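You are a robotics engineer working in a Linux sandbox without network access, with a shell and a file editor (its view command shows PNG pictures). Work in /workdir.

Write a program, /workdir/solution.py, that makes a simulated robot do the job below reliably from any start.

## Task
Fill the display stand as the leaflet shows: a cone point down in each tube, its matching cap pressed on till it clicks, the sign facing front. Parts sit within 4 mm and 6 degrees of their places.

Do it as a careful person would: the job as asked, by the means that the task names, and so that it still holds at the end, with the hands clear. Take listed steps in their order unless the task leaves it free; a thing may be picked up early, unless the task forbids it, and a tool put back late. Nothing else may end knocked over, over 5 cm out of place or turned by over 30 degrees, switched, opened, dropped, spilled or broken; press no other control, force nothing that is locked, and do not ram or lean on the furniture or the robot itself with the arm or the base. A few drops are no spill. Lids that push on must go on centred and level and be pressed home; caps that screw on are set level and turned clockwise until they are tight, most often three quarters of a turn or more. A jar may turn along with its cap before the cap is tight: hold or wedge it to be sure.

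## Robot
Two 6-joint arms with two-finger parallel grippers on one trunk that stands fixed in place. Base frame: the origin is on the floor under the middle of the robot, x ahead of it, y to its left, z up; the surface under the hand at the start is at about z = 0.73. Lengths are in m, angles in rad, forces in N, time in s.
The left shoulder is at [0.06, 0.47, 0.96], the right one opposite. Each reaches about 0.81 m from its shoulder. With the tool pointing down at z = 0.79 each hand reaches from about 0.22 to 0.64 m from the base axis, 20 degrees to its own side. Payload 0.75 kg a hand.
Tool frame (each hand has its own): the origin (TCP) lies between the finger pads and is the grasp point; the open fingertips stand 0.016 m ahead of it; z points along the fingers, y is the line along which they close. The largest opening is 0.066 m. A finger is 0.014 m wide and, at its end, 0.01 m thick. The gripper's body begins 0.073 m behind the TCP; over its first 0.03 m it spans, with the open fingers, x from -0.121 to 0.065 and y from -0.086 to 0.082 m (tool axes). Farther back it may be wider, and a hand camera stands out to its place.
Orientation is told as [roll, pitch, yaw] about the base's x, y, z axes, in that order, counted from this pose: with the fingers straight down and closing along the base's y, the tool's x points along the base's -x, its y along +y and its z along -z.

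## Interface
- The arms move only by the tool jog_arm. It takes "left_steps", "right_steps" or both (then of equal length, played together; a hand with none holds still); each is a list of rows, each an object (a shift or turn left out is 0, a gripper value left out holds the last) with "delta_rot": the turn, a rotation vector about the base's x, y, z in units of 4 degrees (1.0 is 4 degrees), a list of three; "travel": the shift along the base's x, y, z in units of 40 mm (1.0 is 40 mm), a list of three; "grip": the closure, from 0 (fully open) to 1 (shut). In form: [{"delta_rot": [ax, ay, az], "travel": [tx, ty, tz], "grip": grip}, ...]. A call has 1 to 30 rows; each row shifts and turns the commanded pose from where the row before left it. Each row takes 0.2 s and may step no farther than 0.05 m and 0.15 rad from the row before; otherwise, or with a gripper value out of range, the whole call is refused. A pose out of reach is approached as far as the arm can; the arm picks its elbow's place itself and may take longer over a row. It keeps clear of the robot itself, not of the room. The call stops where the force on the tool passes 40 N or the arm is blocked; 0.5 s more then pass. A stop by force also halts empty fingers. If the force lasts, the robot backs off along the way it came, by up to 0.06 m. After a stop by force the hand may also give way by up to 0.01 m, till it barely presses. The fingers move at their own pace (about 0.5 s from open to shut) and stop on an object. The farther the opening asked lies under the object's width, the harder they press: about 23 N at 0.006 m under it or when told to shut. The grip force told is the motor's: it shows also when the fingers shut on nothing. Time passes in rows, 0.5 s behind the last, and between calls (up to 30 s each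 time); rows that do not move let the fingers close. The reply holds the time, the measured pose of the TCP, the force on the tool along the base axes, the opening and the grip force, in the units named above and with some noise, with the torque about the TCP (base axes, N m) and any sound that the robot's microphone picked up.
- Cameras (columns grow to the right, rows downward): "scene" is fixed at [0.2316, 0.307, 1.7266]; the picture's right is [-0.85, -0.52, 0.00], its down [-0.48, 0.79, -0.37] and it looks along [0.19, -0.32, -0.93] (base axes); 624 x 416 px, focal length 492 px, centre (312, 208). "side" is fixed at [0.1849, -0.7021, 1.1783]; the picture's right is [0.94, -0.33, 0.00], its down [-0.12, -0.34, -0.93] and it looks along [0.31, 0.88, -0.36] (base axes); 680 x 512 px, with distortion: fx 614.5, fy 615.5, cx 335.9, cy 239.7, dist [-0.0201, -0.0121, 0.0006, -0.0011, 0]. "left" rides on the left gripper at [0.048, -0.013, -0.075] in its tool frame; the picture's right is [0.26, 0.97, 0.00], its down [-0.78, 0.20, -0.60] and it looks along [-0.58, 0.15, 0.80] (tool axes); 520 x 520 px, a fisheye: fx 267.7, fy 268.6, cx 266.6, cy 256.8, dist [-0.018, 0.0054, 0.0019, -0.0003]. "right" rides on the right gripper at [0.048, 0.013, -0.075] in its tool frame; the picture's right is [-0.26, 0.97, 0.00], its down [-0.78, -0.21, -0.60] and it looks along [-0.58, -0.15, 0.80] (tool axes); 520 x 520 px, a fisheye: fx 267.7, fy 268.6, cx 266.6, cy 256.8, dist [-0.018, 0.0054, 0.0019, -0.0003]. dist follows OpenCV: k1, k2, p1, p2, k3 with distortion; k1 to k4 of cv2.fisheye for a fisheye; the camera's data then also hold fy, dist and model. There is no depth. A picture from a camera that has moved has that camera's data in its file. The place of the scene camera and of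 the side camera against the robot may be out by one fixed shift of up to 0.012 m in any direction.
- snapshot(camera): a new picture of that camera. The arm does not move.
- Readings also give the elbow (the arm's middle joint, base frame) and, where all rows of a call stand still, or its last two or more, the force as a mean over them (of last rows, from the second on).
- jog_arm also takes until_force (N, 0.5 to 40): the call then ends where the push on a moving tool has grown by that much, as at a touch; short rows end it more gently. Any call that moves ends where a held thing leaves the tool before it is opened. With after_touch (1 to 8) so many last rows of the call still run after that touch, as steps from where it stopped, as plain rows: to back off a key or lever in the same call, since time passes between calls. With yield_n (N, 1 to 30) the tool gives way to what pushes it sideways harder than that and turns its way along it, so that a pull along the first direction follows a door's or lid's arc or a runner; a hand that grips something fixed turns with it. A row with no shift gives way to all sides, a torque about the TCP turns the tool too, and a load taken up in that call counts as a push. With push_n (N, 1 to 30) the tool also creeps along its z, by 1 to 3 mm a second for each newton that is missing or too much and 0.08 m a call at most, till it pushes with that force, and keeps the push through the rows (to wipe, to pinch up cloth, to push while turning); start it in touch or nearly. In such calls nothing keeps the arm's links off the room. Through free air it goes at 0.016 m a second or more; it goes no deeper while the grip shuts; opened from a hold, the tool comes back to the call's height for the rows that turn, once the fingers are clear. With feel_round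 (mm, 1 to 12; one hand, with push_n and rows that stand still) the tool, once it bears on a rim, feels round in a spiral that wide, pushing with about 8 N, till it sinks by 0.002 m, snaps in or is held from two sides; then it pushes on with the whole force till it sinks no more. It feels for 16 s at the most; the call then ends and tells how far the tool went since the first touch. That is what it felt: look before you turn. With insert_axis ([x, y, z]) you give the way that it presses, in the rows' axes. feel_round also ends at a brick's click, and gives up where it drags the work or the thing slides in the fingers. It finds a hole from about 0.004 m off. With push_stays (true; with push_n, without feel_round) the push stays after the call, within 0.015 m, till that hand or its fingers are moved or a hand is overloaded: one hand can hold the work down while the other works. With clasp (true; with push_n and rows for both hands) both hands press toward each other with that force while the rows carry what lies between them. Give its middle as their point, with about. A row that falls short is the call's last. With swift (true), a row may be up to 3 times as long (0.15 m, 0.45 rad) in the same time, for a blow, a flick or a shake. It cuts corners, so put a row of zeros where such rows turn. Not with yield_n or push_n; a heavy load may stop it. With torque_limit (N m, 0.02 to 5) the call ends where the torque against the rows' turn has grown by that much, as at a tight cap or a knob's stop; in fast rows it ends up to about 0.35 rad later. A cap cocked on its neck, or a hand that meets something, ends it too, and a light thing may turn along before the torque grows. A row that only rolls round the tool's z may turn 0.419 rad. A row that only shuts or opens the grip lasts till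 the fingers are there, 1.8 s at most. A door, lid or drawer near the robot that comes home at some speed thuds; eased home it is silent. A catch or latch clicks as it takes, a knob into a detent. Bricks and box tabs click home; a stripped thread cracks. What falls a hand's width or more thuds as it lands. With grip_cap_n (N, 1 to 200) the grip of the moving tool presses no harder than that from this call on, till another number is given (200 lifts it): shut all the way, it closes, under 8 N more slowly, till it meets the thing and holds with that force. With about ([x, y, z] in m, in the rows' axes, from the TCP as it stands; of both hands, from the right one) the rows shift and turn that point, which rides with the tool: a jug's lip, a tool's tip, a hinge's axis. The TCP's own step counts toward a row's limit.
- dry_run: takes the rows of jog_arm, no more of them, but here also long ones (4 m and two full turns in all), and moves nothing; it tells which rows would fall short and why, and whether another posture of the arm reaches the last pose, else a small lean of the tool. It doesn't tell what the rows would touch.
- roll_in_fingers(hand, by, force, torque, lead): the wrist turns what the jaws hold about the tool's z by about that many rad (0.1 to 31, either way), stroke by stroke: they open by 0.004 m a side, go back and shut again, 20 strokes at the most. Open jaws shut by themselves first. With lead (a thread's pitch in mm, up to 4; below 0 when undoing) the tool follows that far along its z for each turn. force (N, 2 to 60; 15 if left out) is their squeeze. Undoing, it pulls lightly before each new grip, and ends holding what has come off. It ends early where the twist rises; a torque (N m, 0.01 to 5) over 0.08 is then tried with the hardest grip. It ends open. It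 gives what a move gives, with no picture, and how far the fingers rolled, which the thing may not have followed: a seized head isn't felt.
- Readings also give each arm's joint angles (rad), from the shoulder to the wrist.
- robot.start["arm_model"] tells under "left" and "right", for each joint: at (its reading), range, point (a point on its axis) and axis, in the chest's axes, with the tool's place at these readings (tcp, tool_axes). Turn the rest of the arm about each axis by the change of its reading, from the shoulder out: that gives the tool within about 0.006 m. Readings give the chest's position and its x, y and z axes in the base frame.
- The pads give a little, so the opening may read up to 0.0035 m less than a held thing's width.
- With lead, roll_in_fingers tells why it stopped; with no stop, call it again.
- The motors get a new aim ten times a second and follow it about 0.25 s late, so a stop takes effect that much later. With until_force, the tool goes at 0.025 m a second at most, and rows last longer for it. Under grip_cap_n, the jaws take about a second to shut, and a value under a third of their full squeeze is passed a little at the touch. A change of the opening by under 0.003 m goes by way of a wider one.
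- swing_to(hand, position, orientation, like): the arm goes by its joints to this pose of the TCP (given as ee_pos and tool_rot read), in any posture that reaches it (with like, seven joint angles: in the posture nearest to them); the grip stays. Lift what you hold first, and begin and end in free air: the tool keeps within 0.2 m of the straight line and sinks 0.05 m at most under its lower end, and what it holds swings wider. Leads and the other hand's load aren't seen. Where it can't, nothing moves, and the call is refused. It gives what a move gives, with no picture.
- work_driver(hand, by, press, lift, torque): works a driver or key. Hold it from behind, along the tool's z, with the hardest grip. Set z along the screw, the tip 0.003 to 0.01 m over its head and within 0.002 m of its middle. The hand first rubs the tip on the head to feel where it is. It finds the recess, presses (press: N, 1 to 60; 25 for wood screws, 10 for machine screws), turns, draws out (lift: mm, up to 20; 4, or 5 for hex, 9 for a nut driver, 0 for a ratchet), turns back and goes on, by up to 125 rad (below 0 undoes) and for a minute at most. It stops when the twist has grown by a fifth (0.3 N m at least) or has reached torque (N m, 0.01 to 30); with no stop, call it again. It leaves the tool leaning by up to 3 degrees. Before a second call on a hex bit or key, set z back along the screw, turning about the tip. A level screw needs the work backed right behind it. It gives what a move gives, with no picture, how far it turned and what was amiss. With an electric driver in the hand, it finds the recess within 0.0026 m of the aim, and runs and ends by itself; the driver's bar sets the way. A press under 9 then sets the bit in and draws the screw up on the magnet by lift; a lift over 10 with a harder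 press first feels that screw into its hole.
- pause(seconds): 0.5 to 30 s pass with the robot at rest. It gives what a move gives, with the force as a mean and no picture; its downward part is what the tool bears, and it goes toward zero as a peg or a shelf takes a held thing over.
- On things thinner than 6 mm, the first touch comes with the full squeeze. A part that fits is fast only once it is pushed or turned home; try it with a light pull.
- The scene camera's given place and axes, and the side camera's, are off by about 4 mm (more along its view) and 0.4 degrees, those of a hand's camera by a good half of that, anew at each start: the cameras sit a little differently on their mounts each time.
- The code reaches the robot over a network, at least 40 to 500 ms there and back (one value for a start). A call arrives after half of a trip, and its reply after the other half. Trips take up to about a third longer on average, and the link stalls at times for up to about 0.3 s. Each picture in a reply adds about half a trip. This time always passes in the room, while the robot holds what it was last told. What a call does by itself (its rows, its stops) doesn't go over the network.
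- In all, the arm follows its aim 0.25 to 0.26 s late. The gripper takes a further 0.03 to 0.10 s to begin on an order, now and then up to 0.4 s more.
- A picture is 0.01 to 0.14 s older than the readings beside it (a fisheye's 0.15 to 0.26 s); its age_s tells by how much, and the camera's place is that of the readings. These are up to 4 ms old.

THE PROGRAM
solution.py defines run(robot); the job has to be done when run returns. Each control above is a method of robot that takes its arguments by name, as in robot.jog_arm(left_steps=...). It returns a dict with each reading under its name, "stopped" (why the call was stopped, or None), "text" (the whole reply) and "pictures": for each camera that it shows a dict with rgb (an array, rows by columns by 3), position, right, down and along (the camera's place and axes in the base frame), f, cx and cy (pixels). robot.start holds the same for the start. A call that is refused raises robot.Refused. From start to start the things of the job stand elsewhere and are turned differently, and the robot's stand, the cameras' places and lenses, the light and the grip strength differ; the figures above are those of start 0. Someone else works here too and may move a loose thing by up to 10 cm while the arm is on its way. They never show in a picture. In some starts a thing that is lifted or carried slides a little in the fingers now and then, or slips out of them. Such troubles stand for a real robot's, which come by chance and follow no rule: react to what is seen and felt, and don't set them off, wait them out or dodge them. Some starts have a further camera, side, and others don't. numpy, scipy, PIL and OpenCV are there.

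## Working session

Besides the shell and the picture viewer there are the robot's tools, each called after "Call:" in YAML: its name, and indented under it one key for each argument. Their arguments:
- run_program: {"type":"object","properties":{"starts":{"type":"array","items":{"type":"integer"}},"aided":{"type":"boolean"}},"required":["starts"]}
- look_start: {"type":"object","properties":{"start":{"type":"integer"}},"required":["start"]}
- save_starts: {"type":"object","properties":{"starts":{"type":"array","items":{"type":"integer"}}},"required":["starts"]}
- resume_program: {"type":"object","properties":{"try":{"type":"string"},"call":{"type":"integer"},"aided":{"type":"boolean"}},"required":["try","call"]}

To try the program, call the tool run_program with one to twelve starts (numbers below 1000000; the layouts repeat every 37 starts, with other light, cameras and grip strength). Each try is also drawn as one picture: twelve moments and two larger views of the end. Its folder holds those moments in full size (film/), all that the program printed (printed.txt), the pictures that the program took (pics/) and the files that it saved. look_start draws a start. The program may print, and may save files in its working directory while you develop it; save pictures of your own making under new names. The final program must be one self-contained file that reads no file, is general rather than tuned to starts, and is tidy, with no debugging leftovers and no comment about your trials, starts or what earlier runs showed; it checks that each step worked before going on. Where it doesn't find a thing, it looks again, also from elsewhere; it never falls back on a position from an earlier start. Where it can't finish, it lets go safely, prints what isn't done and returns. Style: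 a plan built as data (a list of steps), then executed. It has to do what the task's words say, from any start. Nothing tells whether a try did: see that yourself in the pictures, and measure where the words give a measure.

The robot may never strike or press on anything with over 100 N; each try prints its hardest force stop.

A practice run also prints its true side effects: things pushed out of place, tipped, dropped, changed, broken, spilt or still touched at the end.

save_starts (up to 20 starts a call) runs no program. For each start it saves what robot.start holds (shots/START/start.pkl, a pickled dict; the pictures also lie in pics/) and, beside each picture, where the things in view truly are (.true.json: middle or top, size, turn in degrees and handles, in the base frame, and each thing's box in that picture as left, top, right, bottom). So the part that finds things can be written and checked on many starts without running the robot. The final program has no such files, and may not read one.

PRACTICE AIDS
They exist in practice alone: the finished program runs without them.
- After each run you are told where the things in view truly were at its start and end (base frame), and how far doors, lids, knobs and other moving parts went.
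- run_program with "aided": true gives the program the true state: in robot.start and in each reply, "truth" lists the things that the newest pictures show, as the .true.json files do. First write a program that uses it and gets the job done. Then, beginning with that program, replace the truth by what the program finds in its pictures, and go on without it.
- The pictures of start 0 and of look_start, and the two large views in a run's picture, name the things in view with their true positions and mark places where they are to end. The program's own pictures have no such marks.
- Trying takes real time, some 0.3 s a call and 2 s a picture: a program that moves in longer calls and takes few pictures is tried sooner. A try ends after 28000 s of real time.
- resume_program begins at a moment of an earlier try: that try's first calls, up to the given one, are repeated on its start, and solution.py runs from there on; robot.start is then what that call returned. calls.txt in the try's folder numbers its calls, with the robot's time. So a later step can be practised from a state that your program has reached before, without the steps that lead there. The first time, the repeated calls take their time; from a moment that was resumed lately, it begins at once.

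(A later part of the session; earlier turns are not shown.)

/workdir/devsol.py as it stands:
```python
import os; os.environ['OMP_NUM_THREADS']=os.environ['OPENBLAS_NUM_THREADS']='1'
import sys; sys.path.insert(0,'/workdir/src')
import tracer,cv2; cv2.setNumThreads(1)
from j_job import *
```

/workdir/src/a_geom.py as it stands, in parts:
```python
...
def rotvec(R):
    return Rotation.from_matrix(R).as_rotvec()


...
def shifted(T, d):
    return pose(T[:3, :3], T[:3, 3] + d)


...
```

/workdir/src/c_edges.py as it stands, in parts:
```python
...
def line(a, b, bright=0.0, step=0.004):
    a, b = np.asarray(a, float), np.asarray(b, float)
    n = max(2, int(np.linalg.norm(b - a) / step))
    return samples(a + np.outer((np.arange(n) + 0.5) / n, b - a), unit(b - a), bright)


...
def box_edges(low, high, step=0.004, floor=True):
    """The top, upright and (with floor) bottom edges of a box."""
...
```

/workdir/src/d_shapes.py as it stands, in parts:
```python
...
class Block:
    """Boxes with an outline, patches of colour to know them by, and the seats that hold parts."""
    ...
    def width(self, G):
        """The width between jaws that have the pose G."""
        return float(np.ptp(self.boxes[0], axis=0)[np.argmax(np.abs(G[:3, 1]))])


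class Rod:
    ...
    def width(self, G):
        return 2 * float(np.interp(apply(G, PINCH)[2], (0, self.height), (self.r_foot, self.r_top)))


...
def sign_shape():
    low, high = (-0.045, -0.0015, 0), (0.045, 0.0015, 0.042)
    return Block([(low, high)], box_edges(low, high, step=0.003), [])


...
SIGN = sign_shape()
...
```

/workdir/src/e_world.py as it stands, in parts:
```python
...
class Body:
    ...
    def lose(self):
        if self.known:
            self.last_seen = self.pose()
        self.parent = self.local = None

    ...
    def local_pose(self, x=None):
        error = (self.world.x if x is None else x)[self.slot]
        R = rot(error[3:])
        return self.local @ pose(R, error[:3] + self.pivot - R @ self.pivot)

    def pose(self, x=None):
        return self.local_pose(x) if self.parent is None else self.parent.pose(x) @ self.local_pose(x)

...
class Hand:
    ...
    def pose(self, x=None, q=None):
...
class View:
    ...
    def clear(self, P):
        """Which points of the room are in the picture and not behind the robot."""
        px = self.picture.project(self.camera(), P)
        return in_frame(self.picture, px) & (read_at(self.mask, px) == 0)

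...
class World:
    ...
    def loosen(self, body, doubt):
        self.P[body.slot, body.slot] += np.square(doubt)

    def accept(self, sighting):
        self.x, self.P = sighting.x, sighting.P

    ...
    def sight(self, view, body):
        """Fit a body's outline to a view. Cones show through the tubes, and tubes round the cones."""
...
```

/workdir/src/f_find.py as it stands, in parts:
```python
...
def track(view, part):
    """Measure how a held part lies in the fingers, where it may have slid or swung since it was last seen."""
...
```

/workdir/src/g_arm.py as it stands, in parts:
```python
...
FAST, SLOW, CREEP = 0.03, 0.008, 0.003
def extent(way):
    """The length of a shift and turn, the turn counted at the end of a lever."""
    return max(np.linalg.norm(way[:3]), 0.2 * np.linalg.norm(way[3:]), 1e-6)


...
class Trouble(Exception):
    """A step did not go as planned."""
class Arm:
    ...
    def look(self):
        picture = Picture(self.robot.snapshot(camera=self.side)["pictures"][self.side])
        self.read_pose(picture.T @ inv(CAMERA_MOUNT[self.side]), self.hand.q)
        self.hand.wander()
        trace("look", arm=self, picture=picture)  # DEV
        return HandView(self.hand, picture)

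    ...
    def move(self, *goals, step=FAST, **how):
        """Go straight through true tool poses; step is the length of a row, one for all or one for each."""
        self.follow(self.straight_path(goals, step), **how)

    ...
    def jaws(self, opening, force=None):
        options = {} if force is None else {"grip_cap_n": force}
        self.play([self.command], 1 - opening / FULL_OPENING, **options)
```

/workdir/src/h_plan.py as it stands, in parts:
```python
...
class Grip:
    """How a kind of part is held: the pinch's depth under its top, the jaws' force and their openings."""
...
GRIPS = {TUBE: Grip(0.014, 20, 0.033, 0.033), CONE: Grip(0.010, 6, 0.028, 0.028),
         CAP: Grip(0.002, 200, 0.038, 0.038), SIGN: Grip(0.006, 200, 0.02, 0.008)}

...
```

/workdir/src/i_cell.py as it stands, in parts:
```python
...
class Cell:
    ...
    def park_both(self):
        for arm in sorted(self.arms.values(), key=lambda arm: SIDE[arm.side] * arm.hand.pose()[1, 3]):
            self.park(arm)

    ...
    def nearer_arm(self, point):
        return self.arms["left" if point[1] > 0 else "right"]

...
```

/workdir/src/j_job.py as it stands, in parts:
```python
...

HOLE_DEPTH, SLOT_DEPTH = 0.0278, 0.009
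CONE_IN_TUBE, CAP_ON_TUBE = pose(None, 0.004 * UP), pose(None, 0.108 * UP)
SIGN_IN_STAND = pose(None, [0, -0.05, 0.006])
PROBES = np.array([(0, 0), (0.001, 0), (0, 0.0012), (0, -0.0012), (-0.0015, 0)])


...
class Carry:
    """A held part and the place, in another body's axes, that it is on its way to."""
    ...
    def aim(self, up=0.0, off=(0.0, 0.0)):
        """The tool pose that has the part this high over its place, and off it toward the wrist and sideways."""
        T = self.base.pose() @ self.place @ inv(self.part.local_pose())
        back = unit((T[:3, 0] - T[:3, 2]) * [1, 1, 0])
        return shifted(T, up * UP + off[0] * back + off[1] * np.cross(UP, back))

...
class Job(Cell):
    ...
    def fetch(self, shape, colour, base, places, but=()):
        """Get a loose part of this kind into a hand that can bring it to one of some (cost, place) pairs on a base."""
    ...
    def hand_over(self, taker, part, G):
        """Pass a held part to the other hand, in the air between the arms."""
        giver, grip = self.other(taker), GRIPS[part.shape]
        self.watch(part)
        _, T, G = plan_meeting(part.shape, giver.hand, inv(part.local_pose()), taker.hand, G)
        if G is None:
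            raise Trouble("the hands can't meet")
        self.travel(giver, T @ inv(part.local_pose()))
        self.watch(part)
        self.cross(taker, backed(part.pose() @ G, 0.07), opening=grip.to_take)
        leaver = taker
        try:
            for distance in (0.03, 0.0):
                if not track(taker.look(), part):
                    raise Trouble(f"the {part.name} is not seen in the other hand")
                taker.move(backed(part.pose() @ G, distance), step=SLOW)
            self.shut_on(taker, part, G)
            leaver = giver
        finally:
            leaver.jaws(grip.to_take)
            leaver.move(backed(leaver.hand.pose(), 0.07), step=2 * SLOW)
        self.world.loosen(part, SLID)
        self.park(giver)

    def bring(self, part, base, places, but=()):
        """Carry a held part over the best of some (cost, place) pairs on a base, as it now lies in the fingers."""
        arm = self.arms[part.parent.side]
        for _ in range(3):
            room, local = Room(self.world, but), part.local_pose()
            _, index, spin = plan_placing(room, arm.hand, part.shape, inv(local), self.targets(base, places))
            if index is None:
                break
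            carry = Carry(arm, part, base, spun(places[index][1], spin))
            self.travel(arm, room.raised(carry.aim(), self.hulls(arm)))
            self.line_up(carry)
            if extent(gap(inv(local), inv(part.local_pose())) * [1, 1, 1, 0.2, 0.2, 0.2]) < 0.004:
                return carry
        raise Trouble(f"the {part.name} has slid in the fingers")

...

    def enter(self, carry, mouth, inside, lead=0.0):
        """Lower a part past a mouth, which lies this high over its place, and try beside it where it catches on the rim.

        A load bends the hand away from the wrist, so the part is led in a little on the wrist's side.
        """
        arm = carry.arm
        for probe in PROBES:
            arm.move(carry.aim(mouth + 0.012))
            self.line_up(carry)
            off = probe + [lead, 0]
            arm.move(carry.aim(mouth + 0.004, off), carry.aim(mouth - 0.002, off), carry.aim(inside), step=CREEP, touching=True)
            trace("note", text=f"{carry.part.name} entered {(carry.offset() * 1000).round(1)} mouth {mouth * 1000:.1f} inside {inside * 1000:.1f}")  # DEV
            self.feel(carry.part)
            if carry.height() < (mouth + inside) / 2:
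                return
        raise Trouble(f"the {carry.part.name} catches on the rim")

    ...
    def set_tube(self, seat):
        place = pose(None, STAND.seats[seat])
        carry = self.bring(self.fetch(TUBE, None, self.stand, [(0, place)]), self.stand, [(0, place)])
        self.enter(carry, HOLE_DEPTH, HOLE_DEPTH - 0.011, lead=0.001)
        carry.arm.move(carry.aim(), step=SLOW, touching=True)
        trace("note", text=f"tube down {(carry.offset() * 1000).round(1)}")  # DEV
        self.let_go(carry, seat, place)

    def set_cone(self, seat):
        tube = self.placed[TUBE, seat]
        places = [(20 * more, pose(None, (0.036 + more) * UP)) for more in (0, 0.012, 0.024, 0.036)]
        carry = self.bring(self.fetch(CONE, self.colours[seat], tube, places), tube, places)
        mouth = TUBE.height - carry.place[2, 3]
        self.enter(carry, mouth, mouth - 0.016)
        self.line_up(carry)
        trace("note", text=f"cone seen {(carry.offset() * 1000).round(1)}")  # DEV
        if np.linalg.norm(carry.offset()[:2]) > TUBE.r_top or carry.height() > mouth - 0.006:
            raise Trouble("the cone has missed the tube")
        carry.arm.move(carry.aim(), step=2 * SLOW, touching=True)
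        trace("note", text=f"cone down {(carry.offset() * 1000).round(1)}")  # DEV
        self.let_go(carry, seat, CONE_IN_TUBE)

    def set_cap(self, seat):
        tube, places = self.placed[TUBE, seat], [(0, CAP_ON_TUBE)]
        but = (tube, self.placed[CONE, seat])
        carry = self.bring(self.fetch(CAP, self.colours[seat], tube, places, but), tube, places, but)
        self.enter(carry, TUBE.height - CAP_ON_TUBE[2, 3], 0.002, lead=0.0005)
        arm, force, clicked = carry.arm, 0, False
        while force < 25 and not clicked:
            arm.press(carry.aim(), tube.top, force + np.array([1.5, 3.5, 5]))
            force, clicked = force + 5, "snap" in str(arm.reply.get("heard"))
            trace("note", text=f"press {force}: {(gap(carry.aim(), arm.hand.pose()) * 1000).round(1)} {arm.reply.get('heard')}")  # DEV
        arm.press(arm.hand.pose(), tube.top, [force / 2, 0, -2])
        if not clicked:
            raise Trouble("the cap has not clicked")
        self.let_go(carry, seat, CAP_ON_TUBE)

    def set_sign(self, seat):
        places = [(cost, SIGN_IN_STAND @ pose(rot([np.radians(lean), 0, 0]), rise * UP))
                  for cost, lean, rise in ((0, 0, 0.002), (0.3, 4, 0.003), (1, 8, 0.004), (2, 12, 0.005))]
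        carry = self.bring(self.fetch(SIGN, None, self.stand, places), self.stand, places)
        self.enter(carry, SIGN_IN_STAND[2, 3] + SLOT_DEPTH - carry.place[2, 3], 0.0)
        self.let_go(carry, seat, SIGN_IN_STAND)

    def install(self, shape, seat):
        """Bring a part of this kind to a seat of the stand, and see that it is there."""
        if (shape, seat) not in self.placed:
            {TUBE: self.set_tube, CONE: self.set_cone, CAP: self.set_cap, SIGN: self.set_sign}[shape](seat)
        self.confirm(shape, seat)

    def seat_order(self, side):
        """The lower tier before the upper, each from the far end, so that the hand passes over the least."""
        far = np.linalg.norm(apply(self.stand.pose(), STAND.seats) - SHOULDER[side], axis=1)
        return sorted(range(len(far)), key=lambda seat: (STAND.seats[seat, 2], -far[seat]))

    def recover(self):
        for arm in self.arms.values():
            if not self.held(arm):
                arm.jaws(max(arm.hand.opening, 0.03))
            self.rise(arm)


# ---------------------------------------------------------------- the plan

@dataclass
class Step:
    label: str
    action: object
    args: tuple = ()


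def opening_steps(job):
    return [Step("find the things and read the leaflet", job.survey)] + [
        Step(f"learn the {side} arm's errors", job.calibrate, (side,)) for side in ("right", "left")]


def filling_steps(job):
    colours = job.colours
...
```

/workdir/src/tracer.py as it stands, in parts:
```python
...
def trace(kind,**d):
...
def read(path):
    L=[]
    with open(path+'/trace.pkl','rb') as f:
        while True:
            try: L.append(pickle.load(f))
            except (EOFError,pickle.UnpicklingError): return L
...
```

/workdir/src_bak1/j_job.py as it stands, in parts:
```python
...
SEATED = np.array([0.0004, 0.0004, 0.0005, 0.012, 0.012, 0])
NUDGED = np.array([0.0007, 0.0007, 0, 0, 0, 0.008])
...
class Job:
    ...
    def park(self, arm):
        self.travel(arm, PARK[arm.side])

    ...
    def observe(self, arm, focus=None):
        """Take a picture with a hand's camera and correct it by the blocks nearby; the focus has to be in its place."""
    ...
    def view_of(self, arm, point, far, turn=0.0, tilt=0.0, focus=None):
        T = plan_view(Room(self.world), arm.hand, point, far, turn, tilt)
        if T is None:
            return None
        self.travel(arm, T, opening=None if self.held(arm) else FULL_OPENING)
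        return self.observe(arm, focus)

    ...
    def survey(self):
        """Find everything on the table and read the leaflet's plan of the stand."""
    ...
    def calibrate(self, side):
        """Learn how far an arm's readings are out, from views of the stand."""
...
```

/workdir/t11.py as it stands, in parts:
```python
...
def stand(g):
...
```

View /workdir/v/m.png

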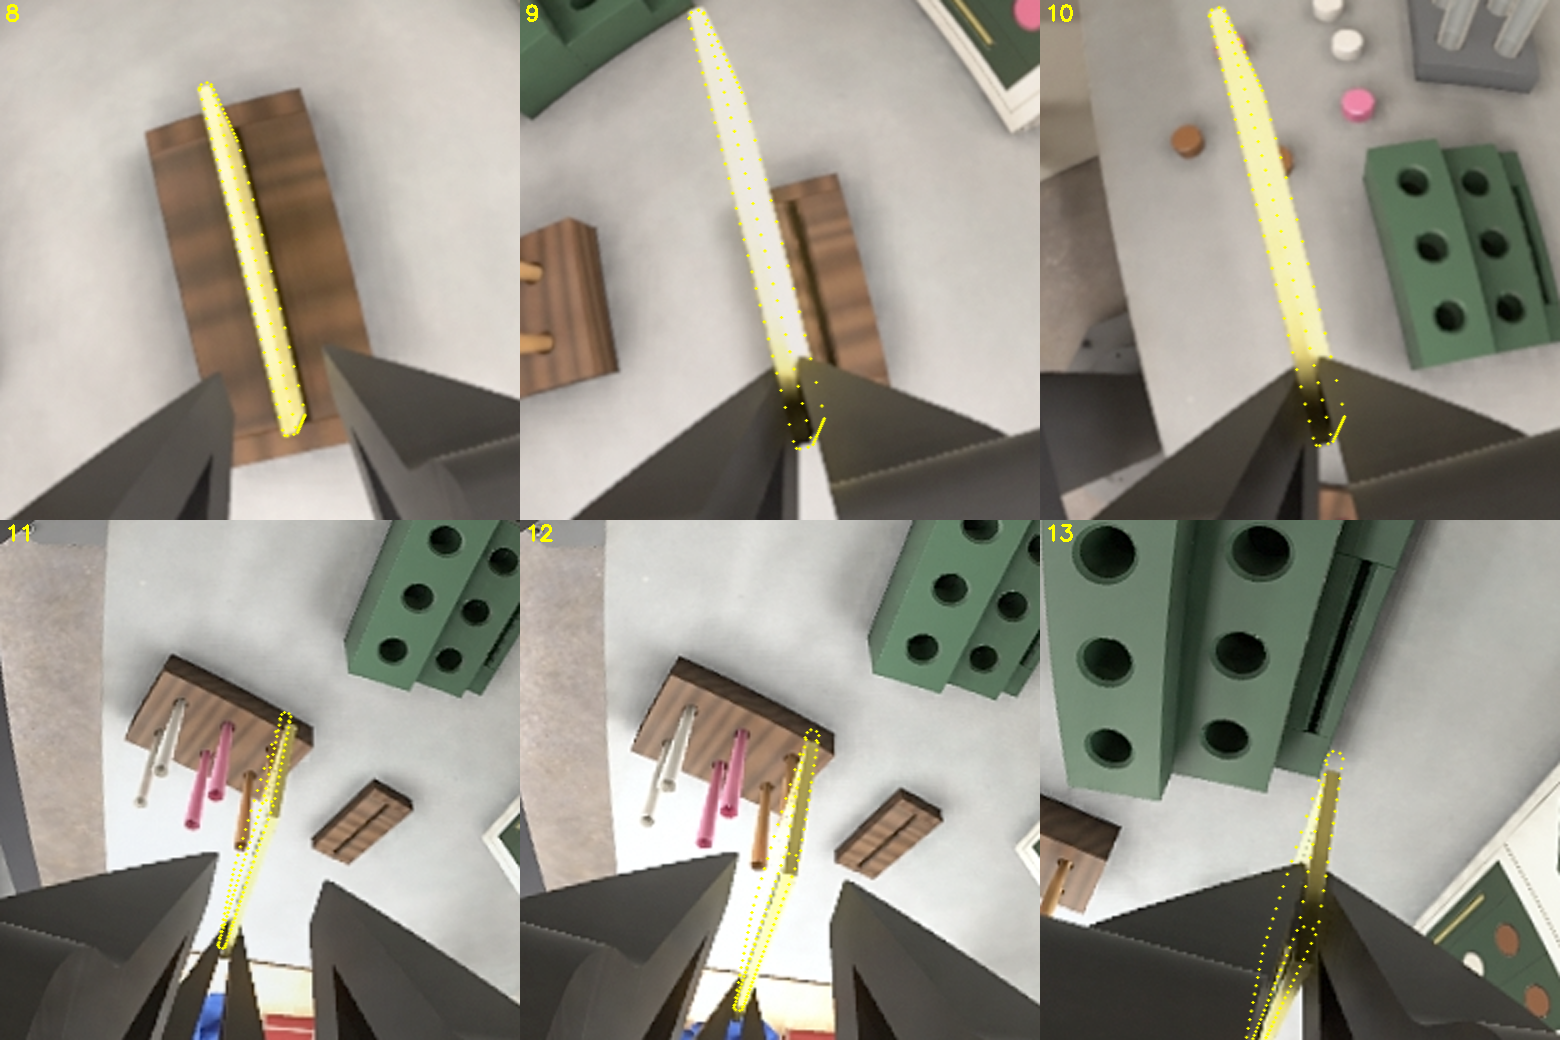

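```bash
cd /workdir && python - <<'E'
s=open('src/j_job.py').read()
s=s.replace('''HOLE_DEPTH, SLOT_DEPTH = 0.0278, 0.009''','''HOLE_DEPTH, SLOT_DEPTH, SLOT_WIDTH = 0.0278, 0.01, 0.0042''')
s=s.replace('''SIGN_IN_STAND = pose(None, [0, -0.05, 0.006])
PROBES = np.array([(0, 0), (0.001, 0), (0, 0.0012), (0, -0.0012), (-0.0015, 0)])
''','''SIGN_IN_STAND = pose(None, [0, -0.049, 0.006])
SIGN_LEANS = ((0, 0.0), (0.2, 0.1), (0.5, 0.2), (1.0, 0.3), (2.0, 0.4), (4.0, 0.5))
ROUND_PROBES = np.array([(0, 0), (0.001, 0), (0, 0.0012), (0, -0.0012), (-0.0015, 0)])
SLOT_PROBES = np.outer([0, 1, -1, 2, -2], [0.0018, 0])
''')
s=s.replace("def enter(self, carry, mouth, inside, lead=0.0):","def enter(self, carry, mouth, inside, probes):")
s=s.replace('''        """Lower a part past a mouth, which lies this high over its place, and try beside it where it catches on the rim.

        A load bends the hand away from the wrist, so the part is led in a little on the wrist's side.
        """
        arm = carry.arm
        for probe in PROBES:''','''        """Lower a part past a mouth, which lies this high over its place; try the next probe where it catches on the rim."""
        arm = carry.arm
        for off in probes:''')
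s=s.replace("            off = probe + [lead, 0]\n","")
s=s.replace("HOLE_DEPTH - 0.011, lead=0.001)","HOLE_DEPTH - 0.011, ROUND_PROBES + [0.001, 0])")
s=s.replace("self.enter(carry, mouth, mouth - 0.016)","self.enter(carry, mouth, mouth - 0.016, ROUND_PROBES)")
s=s.replace("0.002, lead=0.0005)","0.002, ROUND_PROBES + [0.0005, 0])")
a=s.index("    def set_sign"); b=s.index("    def install")
s=s[:a]+'''    def set_sign(self, seat):
        """The hand leans forward, away from the tubes: the sign's foot goes into the slot aslant, and is then set upright."""
        places = [(cost, SIGN_IN_STAND @ pose(rot([lean, 0, 0]), 0.037 * UP) @ pose(None, -0.033 * UP)) for cost, lean in SIGN_LEANS]
        upright = self.bring(self.fetch(SIGN, None, self.stand, places), self.stand, places)
        arm, sign, lean = upright.arm, upright.part, rotvec(upright.place[:3, :3])[0]
        thickness = sign.shape.width(np.eye(4))
        wedged = SLOT_DEPTH - 0.0015 - (SLOT_WIDTH - thickness * np.cos(lean)) / np.tan(max(lean, 0.15))
        aslant = Carry(arm, sign, self.stand, SIGN_IN_STAND @ pose(rot([lean, 0, 0]), [0, 0.001 * lean, wedged]))
        self.enter(aslant, SLOT_DEPTH - wedged, 0.0, SLOT_PROBES)
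        T = inv(self.stand.pose()) @ upright.aim()
        sign.put(self.stand, aslant.place, SEATED)
        for _ in range(4):
            arm.jaws(thickness + 0.002 + 0.011 * np.tan(lean))
            arm.move(self.stand.pose() @ T, step=CREEP / 2)
            arm.jaws(GRIPS[SIGN].to_let_go)
            self.world.loosen(self.stand, NUDGED)
            arm.move(shifted(arm.hand.pose(), 0.03 * UP), step=CREEP)
            error = self.measure_sign(self.observe(arm, self.stand), sign)
            trace("note", text=f"sign lean {lean:.2f} error {(error * 1000).round(1)}")  # DEV
            if abs(error[4]) > 0.05:
                raise Trouble("the sign rests on the end of its slot")
            if abs(error[3]) < 0.06:
                self.placed[SIGN, seat] = sign
                return
            over = self.stand.pose() @ shifted(T, [0, -0.037 * error[3], 0])
            arm.move(shifted(over, 0.02 * UP), over, step=CREEP)
        raise Trouble("the sign won't stay upright")

    def measure_sign(self, view, sign):
        """How far the sign lies from its place: it may lean in the slot, or rest on one of its ends."""
        world, best = self.world, None
        for lean, slope in itertools.product((0, 0.15, -0.15), (0, 0.11, -0.11)):
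            local = SIGN_IN_STAND @ pose(rot([lean, slope, 0]), [-0.02 * slope, 0.004 * lean, 0.045 * abs(slope)])
            sign.put(self.stand, local, [0.001 + 0.02 * abs(slope), 0.0004, 0.0005, 0.04, 0.01, 0.005])
            sighting = world.sight(view, sign)
            trace("sight", name=f"sign {lean} {slope}", sighting=sighting, slot=sign.slot)  # DEV
            score = (len(sighting.hits) * (sighting.share - 0.5) - 0.5 * sighting.surprise ** 2) - 30 * abs(slope)
            if best is None or score > best[0]:
                best = score, local, sighting
        _, sign.local, sighting = best
        if sighting.share < 0.6:
            sign.lose()
            raise Trouble("the sign is not in its slot")
        world.accept(sighting)
        return gap(SIGN_IN_STAND, sign.local_pose())

'''+s[b:]
s=s.replace("            if extent(gap(inv(local), inv(part.local_pose())) * [1, 1, 1, 0.2, 0.2, 0.2]) < 0.004:","            if extent(gap(inv(local), inv(part.local_pose())) * [1, 1, 1, 0.2, 0.2, 0.2]) < 0.004:")
s=s.replace('''        self.world.loosen(part, SLID)
        self.park(giver)''','''        self.world.loosen(part, SLID / 2)
        track(giver.look(), part)
        self.park(giver)''')
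open('src/j_job.py','w').write(s)
s=open('src/h_plan.py').read()
s=s.replace("SIGN: Grip(0.006, 200, 0.02, 0.008)","SIGN: Grip(0.006, 200, 0.02, 0.012)")
open('src/h_plan.py','w').write(s)
s=open('src/d_shapes.py').read()
s=s.replace('''    return Block([(low, high)], box_edges(low, high, step=0.003), [])''','''    corners = [line((x, low[1], z), (x, high[1], z), step=0.001) for x in (low[0], high[0]) for z in (low[2], high[2])]
    return Block([(low, high)], np.concatenate([box_edges(low, high, step=0.003)] + corners), [])''')
open('src/d_shapes.py','w').write(s)
E
cat > e1.py <<'E'
import j_job
def run(robot):
    job=Job(robot); job.survey(); job.calibrate('right'); job.calibrate('left')
    sign=job.parts[-1]; S=job.stand
    for lean in (.3,.1,.4,0.,.5,.2):
        trace('note',text='== lean %.2f'%lean)
        j_job.SIGN_LEANS=((0,lean),)
        for k in range(2):
          try:
            job.set_sign(0); job.placed.clear()
            v=job.view_of(job.nearer_arm(S.foot),sign.top,.1,.5,.4,focus=S)
            print(lean,(1000*job.measure_sign(v,sign)).round(0)); break
          except Trouble as t:
            print(lean,t); trace('note',text='TROUBLE %s'%t); job.recover()
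    job.park_both()
E
cat devsol.py e1.py > solution.py; python -c "import solution"
```

```text
(no output)
```

Call:
run_program:
  starts: [2,10,24,21,15]

```text
start 2: the program ran to its end; ended at 205 s after 75 calls; force stops 0; side effects: none; picture: runs/017_start2/film.png
truly, at the start (base frame, m): display stand middle [0.544, 0.002, 0.758], turned -89.0 degrees; clear tube middle [0.552, 0.284, 0.795], turned -86.0 degrees; brown cone middle [0.618, -0.122, 0.792], turned -88.0 degrees; clear tube middle [0.555, 0.239, 0.795], turned -86.0 degrees; white cone middle [0.528, -0.126, 0.792], turned -88.0 degrees; clear tube middle [0.559, 0.193, 0.795], turned -86.0 degrees; pink cone middle [0.573, -0.124, 0.792], turned -88.0 degrees; clear tube middle [0.598, 0.288, 0.795], turned -86.0 degrees; brown cone middle [0.62, -0.16, 0.792], turned -88.0 degrees; clear tube middle [0.601, 0.242, 0.795], turned -86.0 degrees; white cone middle [0.53, -0.164, 0.792], turned -88.0 degrees; clear tube middle [0.605, 0.196, 0.795], turned -86.0 degrees; pink cone middle [0.575, -0.162, 0.792], turned -88.0 degrees; sign middle [0.435, -0.271, 0.757], turned -60.0 degrees; brown cap middle [0.377, 0.056, 0.738], turned -24.0 degrees; white cap middle [0.486, 0.317, 0.738], turned -67.0 degrees
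truly, at the end (base frame, m): display stand middle [0.544, 0.002, 0.758], turned -89.0 degrees; clear tube middle [0.552, 0.284, 0.795], turned -86.0 degrees; brown cone middle [0.618, -0.122, 0.792], turned -88.0 degrees; clear tube middle [0.555, 0.239, 0.795], turned -86.0 degrees; white cone middle [0.528, -0.126, 0.792], turned -88.0 degrees; clear tube middle [0.559, 0.193, 0.795], turned -86.0 degrees; pink cone middle [0.573, -0.124, 0.792], turned -88.0 degrees; clear tube middle [0.598, 0.288, 0.795], turned -86.0 degrees; brown cone middle [0.62, -0.16, 0.792], turned -88.0 degrees; clear tube middle [0.601, 0.242, 0.795], turned -86.0 degrees; white cone middle [0.53, -0.164, 0.792], turned -88.0 degrees; clear tube middle [0.605, 0.196, 0.795], turned -86.0 degrees; pink cone middle [0.575, -0.162, 0.792], turned -88.0 degrees; sign middle [0.495, 0.002, 0.757], turned -89.0 degrees; brown cap middle [0.377, 0.056, 0.738], turned -24.0 degrees; white cap middle [0.486, 0.317, 0.738], turned -67.0 degrees
0.3 [-1.  0.  1.  9. -4. -1.]
0.1 no part can be brought to its place
0.1 no part can be brought to its place
0.4 no part can be brought to its place
0.4 no part can be brought to its place
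0.0 no part can be brought to its place
0.0 no part can be brought to its place
0.5 no part can be brought to its place
0.5 no part can be brought to its place
0.2 no part can be brought to its place
0.2 no part can be brought to its place

start 10: the program ran to its end; ended at 231 s after 80 calls; force stops 0; side effects: none; picture: runs/017_start10/film.png
truly, at the start (base frame, m): display stand middle [0.365, 0.074, 0.758], turned -3.0 degrees; clear tube middle [0.5, 0.149, 0.795], turned -94.0 degrees; brown cone middle [0.421, -0.072, 0.792], turned -78.0 degrees; clear tube middle [0.497, 0.103, 0.795], turned -94.0 degrees; white cone middle [0.333, -0.09, 0.792], turned -78.0 degrees; clear tube middle [0.494, 0.057, 0.795], turned -94.0 degrees; pink cone middle [0.377, -0.081, 0.792], turned -78.0 degrees; clear tube middle [0.546, 0.146, 0.795], turned -94.0 degrees; brown cone middle [0.429, -0.109, 0.792], turned -78.0 degrees; clear tube middle [0.543, 0.1, 0.795], turned -94.0 degrees; white cone middle [0.341, -0.128, 0.792], turned -78.0 degrees; clear tube middle [0.54, 0.054, 0.795], turned -94.0 degrees; pink cone middle [0.385, -0.118, 0.792], turned -78.0 degrees; sign middle [0.503, -0.299, 0.757], turned -75.0 degrees; brown cap middle [0.236, 0.057, 0.738], turned -88.0 degrees; white cap middle [0.415, 0.257, 0.738], turned -78.0 degrees
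truly, at the end (base frame, m): display stand middle [0.365, 0.074, 0.758], turned -3.0 degrees; clear tube middle [0.5, 0.149, 0.795], turned -94.0 degrees; brown cone middle [0.421, -0.072, 0.792], turned -78.0 degrees; clear tube middle [0.497, 0.103, 0.795], turned -94.0 degrees; white cone middle [0.333, -0.09, 0.792], turned -78.0 degrees; clear tube middle [0.494, 0.057, 0.795], turned -94.0 degrees; pink cone middle [0.377, -0.081, 0.792], turned -78.0 degrees; clear tube middle [0.546, 0.146, 0.795], turned -94.0 degrees; brown cone middle [0.429, -0.109, 0.792], turned -78.0 degrees; clear tube middle [0.543, 0.1, 0.795], turned -94.0 degrees; white cone middle [0.341, -0.128, 0.792], turned -78.0 degrees; clear tube middle [0.54, 0.054, 0.795], turned -94.0 degrees; pink cone middle [0.385, -0.118, 0.792], turned -78.0 degrees; sign middle [0.363, 0.025, 0.757], turned -3.0 degrees; brown cap middle [0.236, 0.057, 0.738], turned -88.0 degrees; white cap middle [0.415, 0.257, 0.738], turned -78.0 degrees
0.3 the sign catches on the rim
0.3 [  0.   0.   0. -11.  -3.  -0.]
0.1 no part can be brought to its place
0.1 no part can be brought to its place
0.4 no part can be brought to its place
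0.4 no part can be brought to its place
0.0 no part can be brought to its place
0.0 no part can be brought to its place
0.5 no part can be brought to its place
0.5 no part can be brought to its place
0.2 no part can be brought to its place
0.2 no part can be brought to its place

start 24: the program ran to its end; ended at 185 s after 66 calls; force stops 0; side effects: none; picture: runs/017_start24/film.png
truly, at the start (base frame, m): display stand middle [0.392, -0.016, 0.758], turned -115.0 degrees; clear tube middle [0.563, 0.161, 0.795], turned -110.0 degrees; brown cone middle [0.429, -0.156, 0.792], turned -87.0 degrees; clear tube middle [0.547, 0.118, 0.795], turned -110.0 degrees; white cone middle [0.339, -0.161, 0.792], turned -87.0 degrees; clear tube middle [0.531, 0.075, 0.795], turned -110.0 degrees; pink cone middle [0.384, -0.158, 0.792], turned -87.0 degrees; clear tube middle [0.606, 0.145, 0.795], turned -110.0 degrees; brown cone middle [0.43, -0.194, 0.792], turned -87.0 degrees; clear tube middle [0.59, 0.102, 0.795], turned -110.0 degrees; white cone middle [0.34, -0.199, 0.792], turned -87.0 degrees; clear tube middle [0.574, 0.059, 0.795], turned -110.0 degrees; pink cone middle [0.385, -0.196, 0.792], turned -87.0 degrees; sign middle [0.575, -0.186, 0.757], turned -86.0 degrees; brown cap middle [0.32, 0.206, 0.738], turned -84.0 degrees; white cap middle [0.338, 0.15, 0.738], turned -118.0 degrees
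truly, at the end (base frame, m): display stand middle [0.392, -0.016, 0.758], turned -115.0 degrees; clear tube middle [0.563, 0.161, 0.795], turned -110.0 degrees; brown cone middle [0.429, -0.156, 0.792], turned -87.0 degrees; clear tube middle [0.547, 0.118, 0.795], turned -110.0 degrees; white cone middle [0.339, -0.161, 0.792], turned -87.0 degrees; clear tube middle [0.531, 0.075, 0.795], turned -110.0 degrees; pink cone middle [0.384, -0.158, 0.792], turned -87.0 degrees; clear tube middle [0.606, 0.145, 0.795], turned -110.0 degrees; brown cone middle [0.43, -0.194, 0.792], turned -87.0 degrees; clear tube middle [0.59, 0.102, 0.795], turned -110.0 degrees; white cone middle [0.34, -0.199, 0.792], turned -87.0 degrees; clear tube middle [0.574, 0.059, 0.795], turned -110.0 degrees; pink cone middle [0.385, -0.196, 0.792], turned -87.0 degrees; sign middle [0.347, 0.004, 0.757], turned -115.0 degrees; brown cap middle [0.32, 0.206, 0.738], turned -84.0 degrees; white cap middle [0.338, 0.15, 0.738], turned -118.0 degrees
0.3 [ 1.  0. -0. -3. -0. -1.]
0.1 no part can be brought to its place
0.1 no part can be brought to its place
0.4 no part can be brought to its place
0.4 no part can be brought to its place
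0.0 no part can be brought to its place
0.0 no part can be brought to its place
0.5 no part can be brought to its place
0.5 no part can be brought to its place
0.2 no part can be brought to its place
0.2 no part can be brought to its place

start 21: the program ran to its end; ended at 220 s after 82 calls; force stops 0; side effects: display sign is still touched; picture: runs/017_start21/film.png
truly, at the start (base frame, m): display stand middle [0.504, 0.029, 0.758], turned 89.0 degrees; clear tube middle [0.564, 0.294, 0.795], turned -104.0 degrees; brown cone middle [0.411, -0.151, 0.792], turned -111.0 degrees; clear tube middle [0.553, 0.249, 0.795], turned -104.0 degrees; white cone middle [0.327, -0.119, 0.792], turned -111.0 degrees; clear tube middle [0.542, 0.205, 0.795], turned -104.0 degrees; pink cone middle [0.369, -0.135, 0.792], turned -111.0 degrees; clear tube middle [0.609, 0.283, 0.795], turned -104.0 degrees; brown cone middle [0.397, -0.187, 0.792], turned -111.0 degrees; clear tube middle [0.598, 0.238, 0.795], turned -104.0 degrees; white cone middle [0.313, -0.154, 0.792], turned -111.0 degrees; clear tube middle [0.587, 0.194, 0.795], turned -104.0 degrees; pink cone middle [0.355, -0.17, 0.792], turned -111.0 degrees; sign middle [0.523, -0.241, 0.757], turned -108.0 degrees; brown cap middle [0.327, 0.173, 0.738], turned -128.0 degrees; white cap middle [0.467, 0.229, 0.738], turned -98.0 degrees
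truly, at the end (base frame, m): display stand middle [0.504, 0.029, 0.758], turned 89.0 degrees; clear tube middle [0.564, 0.294, 0.795], turned -104.0 degrees; brown cone middle [0.411, -0.151, 0.792], turned -111.0 degrees; clear tube middle [0.553, 0.249, 0.795], turned -104.0 degrees; white cone middle [0.327, -0.119, 0.792], turned -111.0 degrees; clear tube middle [0.542, 0.205, 0.795], turned -104.0 degrees; pink cone middle [0.369, -0.135, 0.792], turned -111.0 degrees; clear tube middle [0.609, 0.283, 0.795], turned -104.0 degrees; brown cone middle [0.397, -0.187, 0.792], turned -111.0 degrees; clear tube middle [0.598, 0.238, 0.795], turned -104.0 degrees; white cone middle [0.313, -0.154, 0.792], turned -111.0 degrees; clear tube middle [0.587, 0.194, 0.795], turned -104.0 degrees; pink cone middle [0.355, -0.17, 0.792], turned -111.0 degrees; sign middle [0.286, 0.464, 0.995], turned 0.0 degrees; brown cap middle [0.327, 0.173, 0.738], turned -128.0 degrees; white cap middle [0.467, 0.229, 0.738], turned -98.0 degrees
0.3 no part can be brought to its place
0.3 no part can be brought to its place
0.1 no part can be brought to its place
0.1 no part can be brought to its place
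0.4 no part can be brought to its place
0.4 no part can be brought to its place
0.0 the sign has slid in the fingers
0.0 the sign has slid in the fingers
0.5 no part can be brought to its place
0.5 no part can be brought to its place
0.2 no part can be brought to its place
0.2 no part can be brought to its place

start 15: the program ran to its end; ended at 167 s after 68 calls; force stops 0; side effects: display sign is still touched; picture: runs/017_start15/film.png
truly, at the start (base frame, m): display stand middle [0.461, 0.043, 0.758], turned 163.0 degrees; clear tube middle [0.59, 0.34, 0.795], turned -103.0 degrees; brown cone middle [0.592, -0.103, 0.792], turned -82.0 degrees; clear tube middle [0.58, 0.295, 0.795], turned -103.0 degrees; white cone middle [0.503, -0.116, 0.792], turned -82.0 degrees; clear tube middle [0.57, 0.25, 0.795], turned -103.0 degrees; pink cone middle [0.547, -0.109, 0.792], turned -82.0 degrees; clear tube middle [0.635, 0.33, 0.795], turned -103.0 degrees; brown cone middle [0.597, -0.141, 0.792], turned -82.0 degrees; clear tube middle [0.625, 0.285, 0.795], turned -103.0 degrees; white cone middle [0.508, -0.153, 0.792], turned -82.0 degrees; clear tube middle [0.615, 0.24, 0.795], turned -103.0 degrees; pink cone middle [0.553, -0.147, 0.792], turned -82.0 degrees; sign middle [0.382, -0.182, 0.757], turned -55.0 degrees; brown cap middle [0.39, 0.165, 0.738], turned -88.0 degrees; white cap middle [0.468, 0.366, 0.738], turned -76.0 degrees
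truly, at the end (base frame, m): display stand middle [0.461, 0.043, 0.758], turned 163.0 degrees; clear tube middle [0.59, 0.34, 0.795], turned -103.0 degrees; brown cone middle [0.592, -0.103, 0.792], turned -82.0 degrees; clear tube middle [0.58, 0.295, 0.795], turned -103.0 degrees; white cone middle [0.503, -0.116, 0.792], turned -82.0 degrees; clear tube middle [0.57, 0.25, 0.795], turned -103.0 degrees; pink cone middle [0.547, -0.109, 0.792], turned -82.0 degrees; clear tube middle [0.635, 0.33, 0.795], turned -103.0 degrees; brown cone middle [0.597, -0.141, 0.792], turned -82.0 degrees; clear tube middle [0.625, 0.285, 0.795], turned -103.0 degrees; white cone middle [0.508, -0.153, 0.792], turned -82.0 degrees; clear tube middle [0.615, 0.24, 0.795], turned -103.0 degrees; pink cone middle [0.553, -0.147, 0.792], turned -82.0 degrees; sign middle [0.256, -0.471, 0.986], turned 179.0 degrees; brown cap middle [0.39, 0.165, 0.738], turned -88.0 degrees; white cap middle [0.468, 0.366, 0.738], turned -76.0 degrees
0.3 there is no clear way
0.3 there is no clear way
0.1 there is no clear way
0.1 there is no clear way
0.4 there is no clear way
0.4 there is no clear way
0.0 no part can be brought to its place
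0.0 no part can be brought to its place
0.5 there is no clear way
0.5 there is no clear way
0.2 there is no clear way
0.2 there is no clear way
```

```bash
cd /workdir && f(){ sed -n "/== lean $2/,/== lean $3/p" runs/017_start$1/log.txt | grep -v "rack\|holder" | cut -c1-150 | head -$4; }; f 10 0.30 0.10 100 | grep -v "move r\|look"; echo; f 21 0.00 0.50 70; echo; f 15 0.30 0.10 30
```

```text
== lean 0.30 (t58)
fetch sign cost 2.33 right tilt 20 at [-38.   0.  36.] (t58)
   move l t65 miss -0.3 0.2 -0.4 w66.0
    sign 0.92/105 s1.0 x -0.2 -0.1 -0.2 0.7 -3.7 0.0
    sign 0.96/102 s1.3 x -0.3 -0.1 -0.6 0.2 -4.1 0.0
   jaws 1.6 F 30.1
    stand 0.92/345 s1.8 x 6.9 3.5 -0.0 0.0 0.0 42.4
    sign 1.00/30 s0.3 x 0.1 -0.0 0.1 -0.5 -4.1 0.0
    stand 0.88/208 s2.1 x 6.9 3.4 0.0 -0.0 -0.0 47.7
    sign 0.97/30 s0.2 x 0.2 -0.0 0.1 -1.4 -4.2 -0.0
sign entered [0.2 1.4 6.3] mouth 5.8 inside 0.0 (t95)
    stand 0.82/210 s2.2 x 6.6 3.3 0.0 -0.0 0.0 48.5
    sign 0.97/30 s0.6 x 0.2 -0.0 0.1 -3.1 -3.1 -0.0
sign entered [-0.3  3.3  6.9] mouth 5.8 inside 0.0 (t101)
    stand 0.83/209 s1.2 x 6.6 3.2 0.0 -0.0 0.0 48.6
    sign 0.97/30 s0.4 x 0.2 -0.0 0.1 -3.9 -3.9 -0.0
sign entered [2.6 2.3 7.5] mouth 5.8 inside 0.0 (t107)
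    stand 0.84/202 s0.8 x 6.5 3.2 0.0 -0.0 0.0 48.8
    sign 0.97/30 s0.4 x 0.3 -0.0 0.1 -4.5 -4.2 -0.0
sign entered [-1.5  3.8  7.5] mouth 5.8 inside 0.0 (t113)
    stand 0.86/201 s0.8 x 6.6 3.2 0.0 -0.0 0.0 48.9
    sign 1.00/30 s0.3 x 0.3 -0.0 0.1 -4.9 -5.6 -0.0
sign entered [4.8 3.2 7.1] mouth 5.8 inside 0.0 (t119)
TROUBLE the sign catches on the rim (t119)
   jaws 66.0 F 0.1
fetch sign cost 2.04 right tilt 20 at [-38.   0.  36.] (t123)
    stand 0.91/347 s1.1 x 6.6 3.2 0.0 -0.0 0.0 48.8
    sign 1.00/30 s0.3 x 0.3 -0.0 0.1 -4.4 -5.8 -0.0
    stand 0.86/210 s1.7 x 6.6 3.3 0.0 -0.0 0.0 48.7
    sign 0.97/30 s0.2 x 0.3 -0.0 0.1 -4.8 -6.2 -0.0
sign entered [-0.3 -0.8  1.6] mouth 5.8 inside 0.0 (t132)
   jaws 8.0 F 1.6
   jaws 11.6 F 0.1
    stand 0.94/245 s1.7 x 6.4 3.1 0.0 -0.0 0.0 47.5
    sign 0 0 0.92/96 s1.5 x 0.4 0.1 0.4 -8.3 -7.3 -3.9
    sign 0 0.11 0.83/102 s1.1 x -0.7 0.3 0.1 4.8 -5.2 -1.4
    sign 0 -0.11 0.79/99 s1.2 x -1.7 0.1 -0.2 -3.2 3.2 -4.7
    sign 0.15 0 0.93/96 s4.0 x 0.5 -0.1 0.4 -149.5 -8.1 -2.9
    sign 0.15 0.11 0.82/102 s3.7 x -0.5 0.2 0.0 -135.3 -5.5 -6.6
    sign 0.15 -0.11 0.79/99 s3.5 x 2.1 0.1 -0.0 -137.0 2.0 -1.4
    sign -0.15 0 0.91/95 s3.7 x 0.3 0.3 0.5 132.0 -6.0 -4.8
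    sign -0.15 0.11 0.84/102 s4.1 x -0.9 0.5 0.2 146.0 -5.9 3.9
    sign -0.15 -0.11 0.78/101 s5.2 x 1.4 0.7 0.2 147.9 12.0 -13.5
sign lean 0.30 error [ 0.4  0.1  0.4 -8.3 -7.3 -3.9] (t142)
   move l t158 miss 1.6 -0.1 -0.9 w66.0
    stand 0.94/339 s1.5 x 7.1 3.1 0.0 -0.0 0.0 46.2
    sign 0 0 0.96/101 s0.7 x 0.3 0.1 0.1 -10.6 -3.3 -0.3
    sign 0 0.11 0.86/108 s3.5 x -1.6 0.4 -0.0 -29.6 -20.3 -12.2
    sign 0 -0.11 0.82/105 s3.1 x 0.2 -0.3 -0.0 -44.5 18.2 10.3
    sign 0.15 0 0.97/101 s3.6 x 0.1 0.1 0.1 -144.6 -1.1 -0.1
    sign 0.15 0.11 0.61/107 s3.8 x -0.2 0.7 -0.7 -120.5 -0.7 -1.9
    sign 0.15 -0.11 0.58/106 s3.8 x 0.9 -0.1 -0.0 -114.6 18.6 7.2
    sign -0.15 0 0.97/101 s3.2 x 0.5 0.0 0.2 123.8 -4.7 -0.9
    sign -0.15 0.11 0.78/109 s3.0 x -1.6 -0.1 0.1 93.5 -10.5 -7.4
    sign -0.15 -0.11 0.85/106 s3.3 x 1.3 -0.6 -0.0 83.9 11.6 8.3
== lean 0.10 (t158)

== lean 0.00 (t93)
fetch sign cost 5.25 right tilt 25 at [-38.   0.  36.] > left tilt 30 at [38.  0. 36.] (t93)
   move l t101 miss -0.6 0.1 0.3 w66.0
   move r t108 miss -0.7 -1.5 -1.0 w19.8
  look 7 right
    sign 0.69/98 s0.9 x -0.0 0.0 -0.2 4.1 1.4 -0.0
   move r t110 miss 0.7 -0.0 0.5 w19.8
  look 8 right
    sign 0.94/94 s1.0 x -0.1 -0.0 -0.6 4.8 2.9 -0.0
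   move r t113 miss -0.4 -0.0 -0.8 w19.8
   jaws 1.7 F 33.2
   move r t117 miss 0.3 -0.9 -0.9 w1.7
  look 9 right
    sign 0.71/83 s0.9 x 0.5 -0.2 0.2 -0.8 2.5 -0.0
   move r t122 miss -0.1 -1.6 -0.2 w1.7
  look 10 right
    sign 0.73/82 s0.3 x 0.5 -0.1 0.3 -0.8 4.5 -0.0
   move l t127 miss 0.3 0.9 -2.1 w19.8
  look 11 left
    sign 0.85/95 s2.2 x 0.3 -0.1 -0.1 -2.1 -4.4 -0.0
    SLID [ 3.  0.  0. -6. 59. -2.] sign 0.86/100 s1.1 x 0.1 -0.1 0.0 -1.9 2.3 -0.0
   move l t131 miss 0.5 -0.5 -0.3 w19.8
  look 12 left
    sign 0.83/96 s2.7 x -0.4 -0.1 0.3 -0.1 11.9 -0.0
   move l t136 miss -0.7 -0.6 -1.8 w19.8
   jaws 2.1 F 33.0
   jaws 19.7 F 0.1
   move r t141 miss 0.8 0.1 -0.4 w19.7
  look 13 right
    sign 0.61/94 s1.1 x 0.9 0.1 1.0 -1.5 16.0 -0.0
   move r t147 miss 0.2 0.2 1.2 w19.7
TROUBLE the sign has slid in the fingers (t147)
   jaws 29.9 F 0.0
fetch sign cost 5.93 left tilt 29 at [36. -0. 33.] > right tilt 50 at [-38.   0.  36.] > left tilt 30 at [38.  0. 36.] (t149)
  look 14 left
    sign 0.97/36 s1.4 x 1.4 -0.2 3.3 0.2 16.2 -0.0
   move l t152 miss -0.6 -0.0 -0.6 w2.1
  look 15 left
    sign 0.86/36 s0.2 x 1.5 -0.2 3.3 0.8 17.0 0.0
   move r t161 miss -0.7 0.2 -1.5 w20.0
  look 16 right
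    sign 0.94/71 s1.5 x 1.8 -0.2 3.3 0.2 26.1 0.0
   move r t164 miss 0.7 -0.1 -1.3 w20.0
  look 17 right
    sign 0.89/66 s1.9 x 2.0 -0.2 3.5 -0.6 28.5 0.0
   move r t166 miss 0.1 -0.3 -0.6 w20.0
   jaws 1.8 F 32.7
   jaws 19.9 F 0.1
   move l t170 miss 0.2 0.0 -0.0 w19.9
  look 18 left
    sign 0.82/99 s2.7 x 0.6 -0.4 1.8 -6.6 -1.5 -0.0
   move l t178 miss 0.1 -0.5 1.9 w19.9
  look 19 right
    sign 0.86/44 s1.9 x 1.1 -0.0 0.3 -1.5 -2.9 -0.0
   move r t181 miss 1.0 0.5 0.3 w1.8
  look 20 right
    sign 0.86/44 s0.6 x 1.3 -0.0 0.3 -1.0 0.1 0.0
   move l t187 miss -0.6 -0.5 -1.6 w19.9
  look 21 left
    sign 0.80/99 s1.7 x 1.3 0.0 0.3 -2.4 3.6 -0.0
   move l t193 miss 1.8 -0.4 3.4 w19.9
  look 22 left
    sign 0.80/95 s2.7 x 1.2 0.0 0.4 -2.8 3.8 -0.0
   move l t197 miss -0.1 0.4 -1.9 w19.9
   jaws 1.8 F 33.4
   jaws 20.0 F 0.1
   move r t202 miss -0.0 -0.7 -1.6 w20.0
  look 23 right
    sign 0.88/78 s2.5 x -1.7 -0.3 -0.7 -1.8 43.2 0.0
   move r t207 miss 0.6 -0.3 2.0 w20.0

== lean 0.30 (t62)
fetch sign cost 3.95 right tilt 55 at [38.  0. 36.] > left tilt 0 at [ 0.  0. 36.] (t62)
   move l t71 miss -0.6 -0.6 0.5 w65.9
   move r t80 miss 0.5 -0.8 -1.0 w20.1
  look 7 right
    sign 0.95/94 s0.9 x 0.1 -0.0 -0.2 -2.6 -3.9 -0.0
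   move r t84 miss 0.7 -0.2 -0.6 w20.1
  look 8 right
    sign 0.93/102 s1.8 x 0.2 0.1 -0.8 0.2 1.9 0.0
   move r t87 miss 0.8 0.7 0.1 w20.1
   jaws 1.8 F 27.9
   move r t93 miss -0.1 -0.2 -1.6 w1.8
  look 9 right
    sign 1.00/42 s0.6 x 0.2 0.1 0.0 -2.9 -8.2 0.0
   move r t98 miss -0.1 -2.0 -0.4 w1.8
  look 10 right
    sign 1.00/42 s0.6 x 0.2 0.1 -0.0 -2.6 -7.4 0.0
TROUBLE there is no clear way (t98)
   jaws 65.9 F 0.0
fetch sign cost 2.93 right tilt 55 at [38. -0. 36.] > left tilt 0 at [ 0.  0. 36.] (t101)
  look 11 right
    sign 1.00/42 s0.3 x 0.2 0.2 -0.0 -2.6 -7.0 0.0
   move r t104 miss -1.7 -0.9 -1.9 w1.8
  look 12 right
    sign 1.00/42 s0.2 x 0.1 0.2 -0.1 -2.5 -7.0 0.0
TROUBLE there is no clear way (t104)
   jaws 65.9 F 0.0
== lean 0.10 (t107)
```

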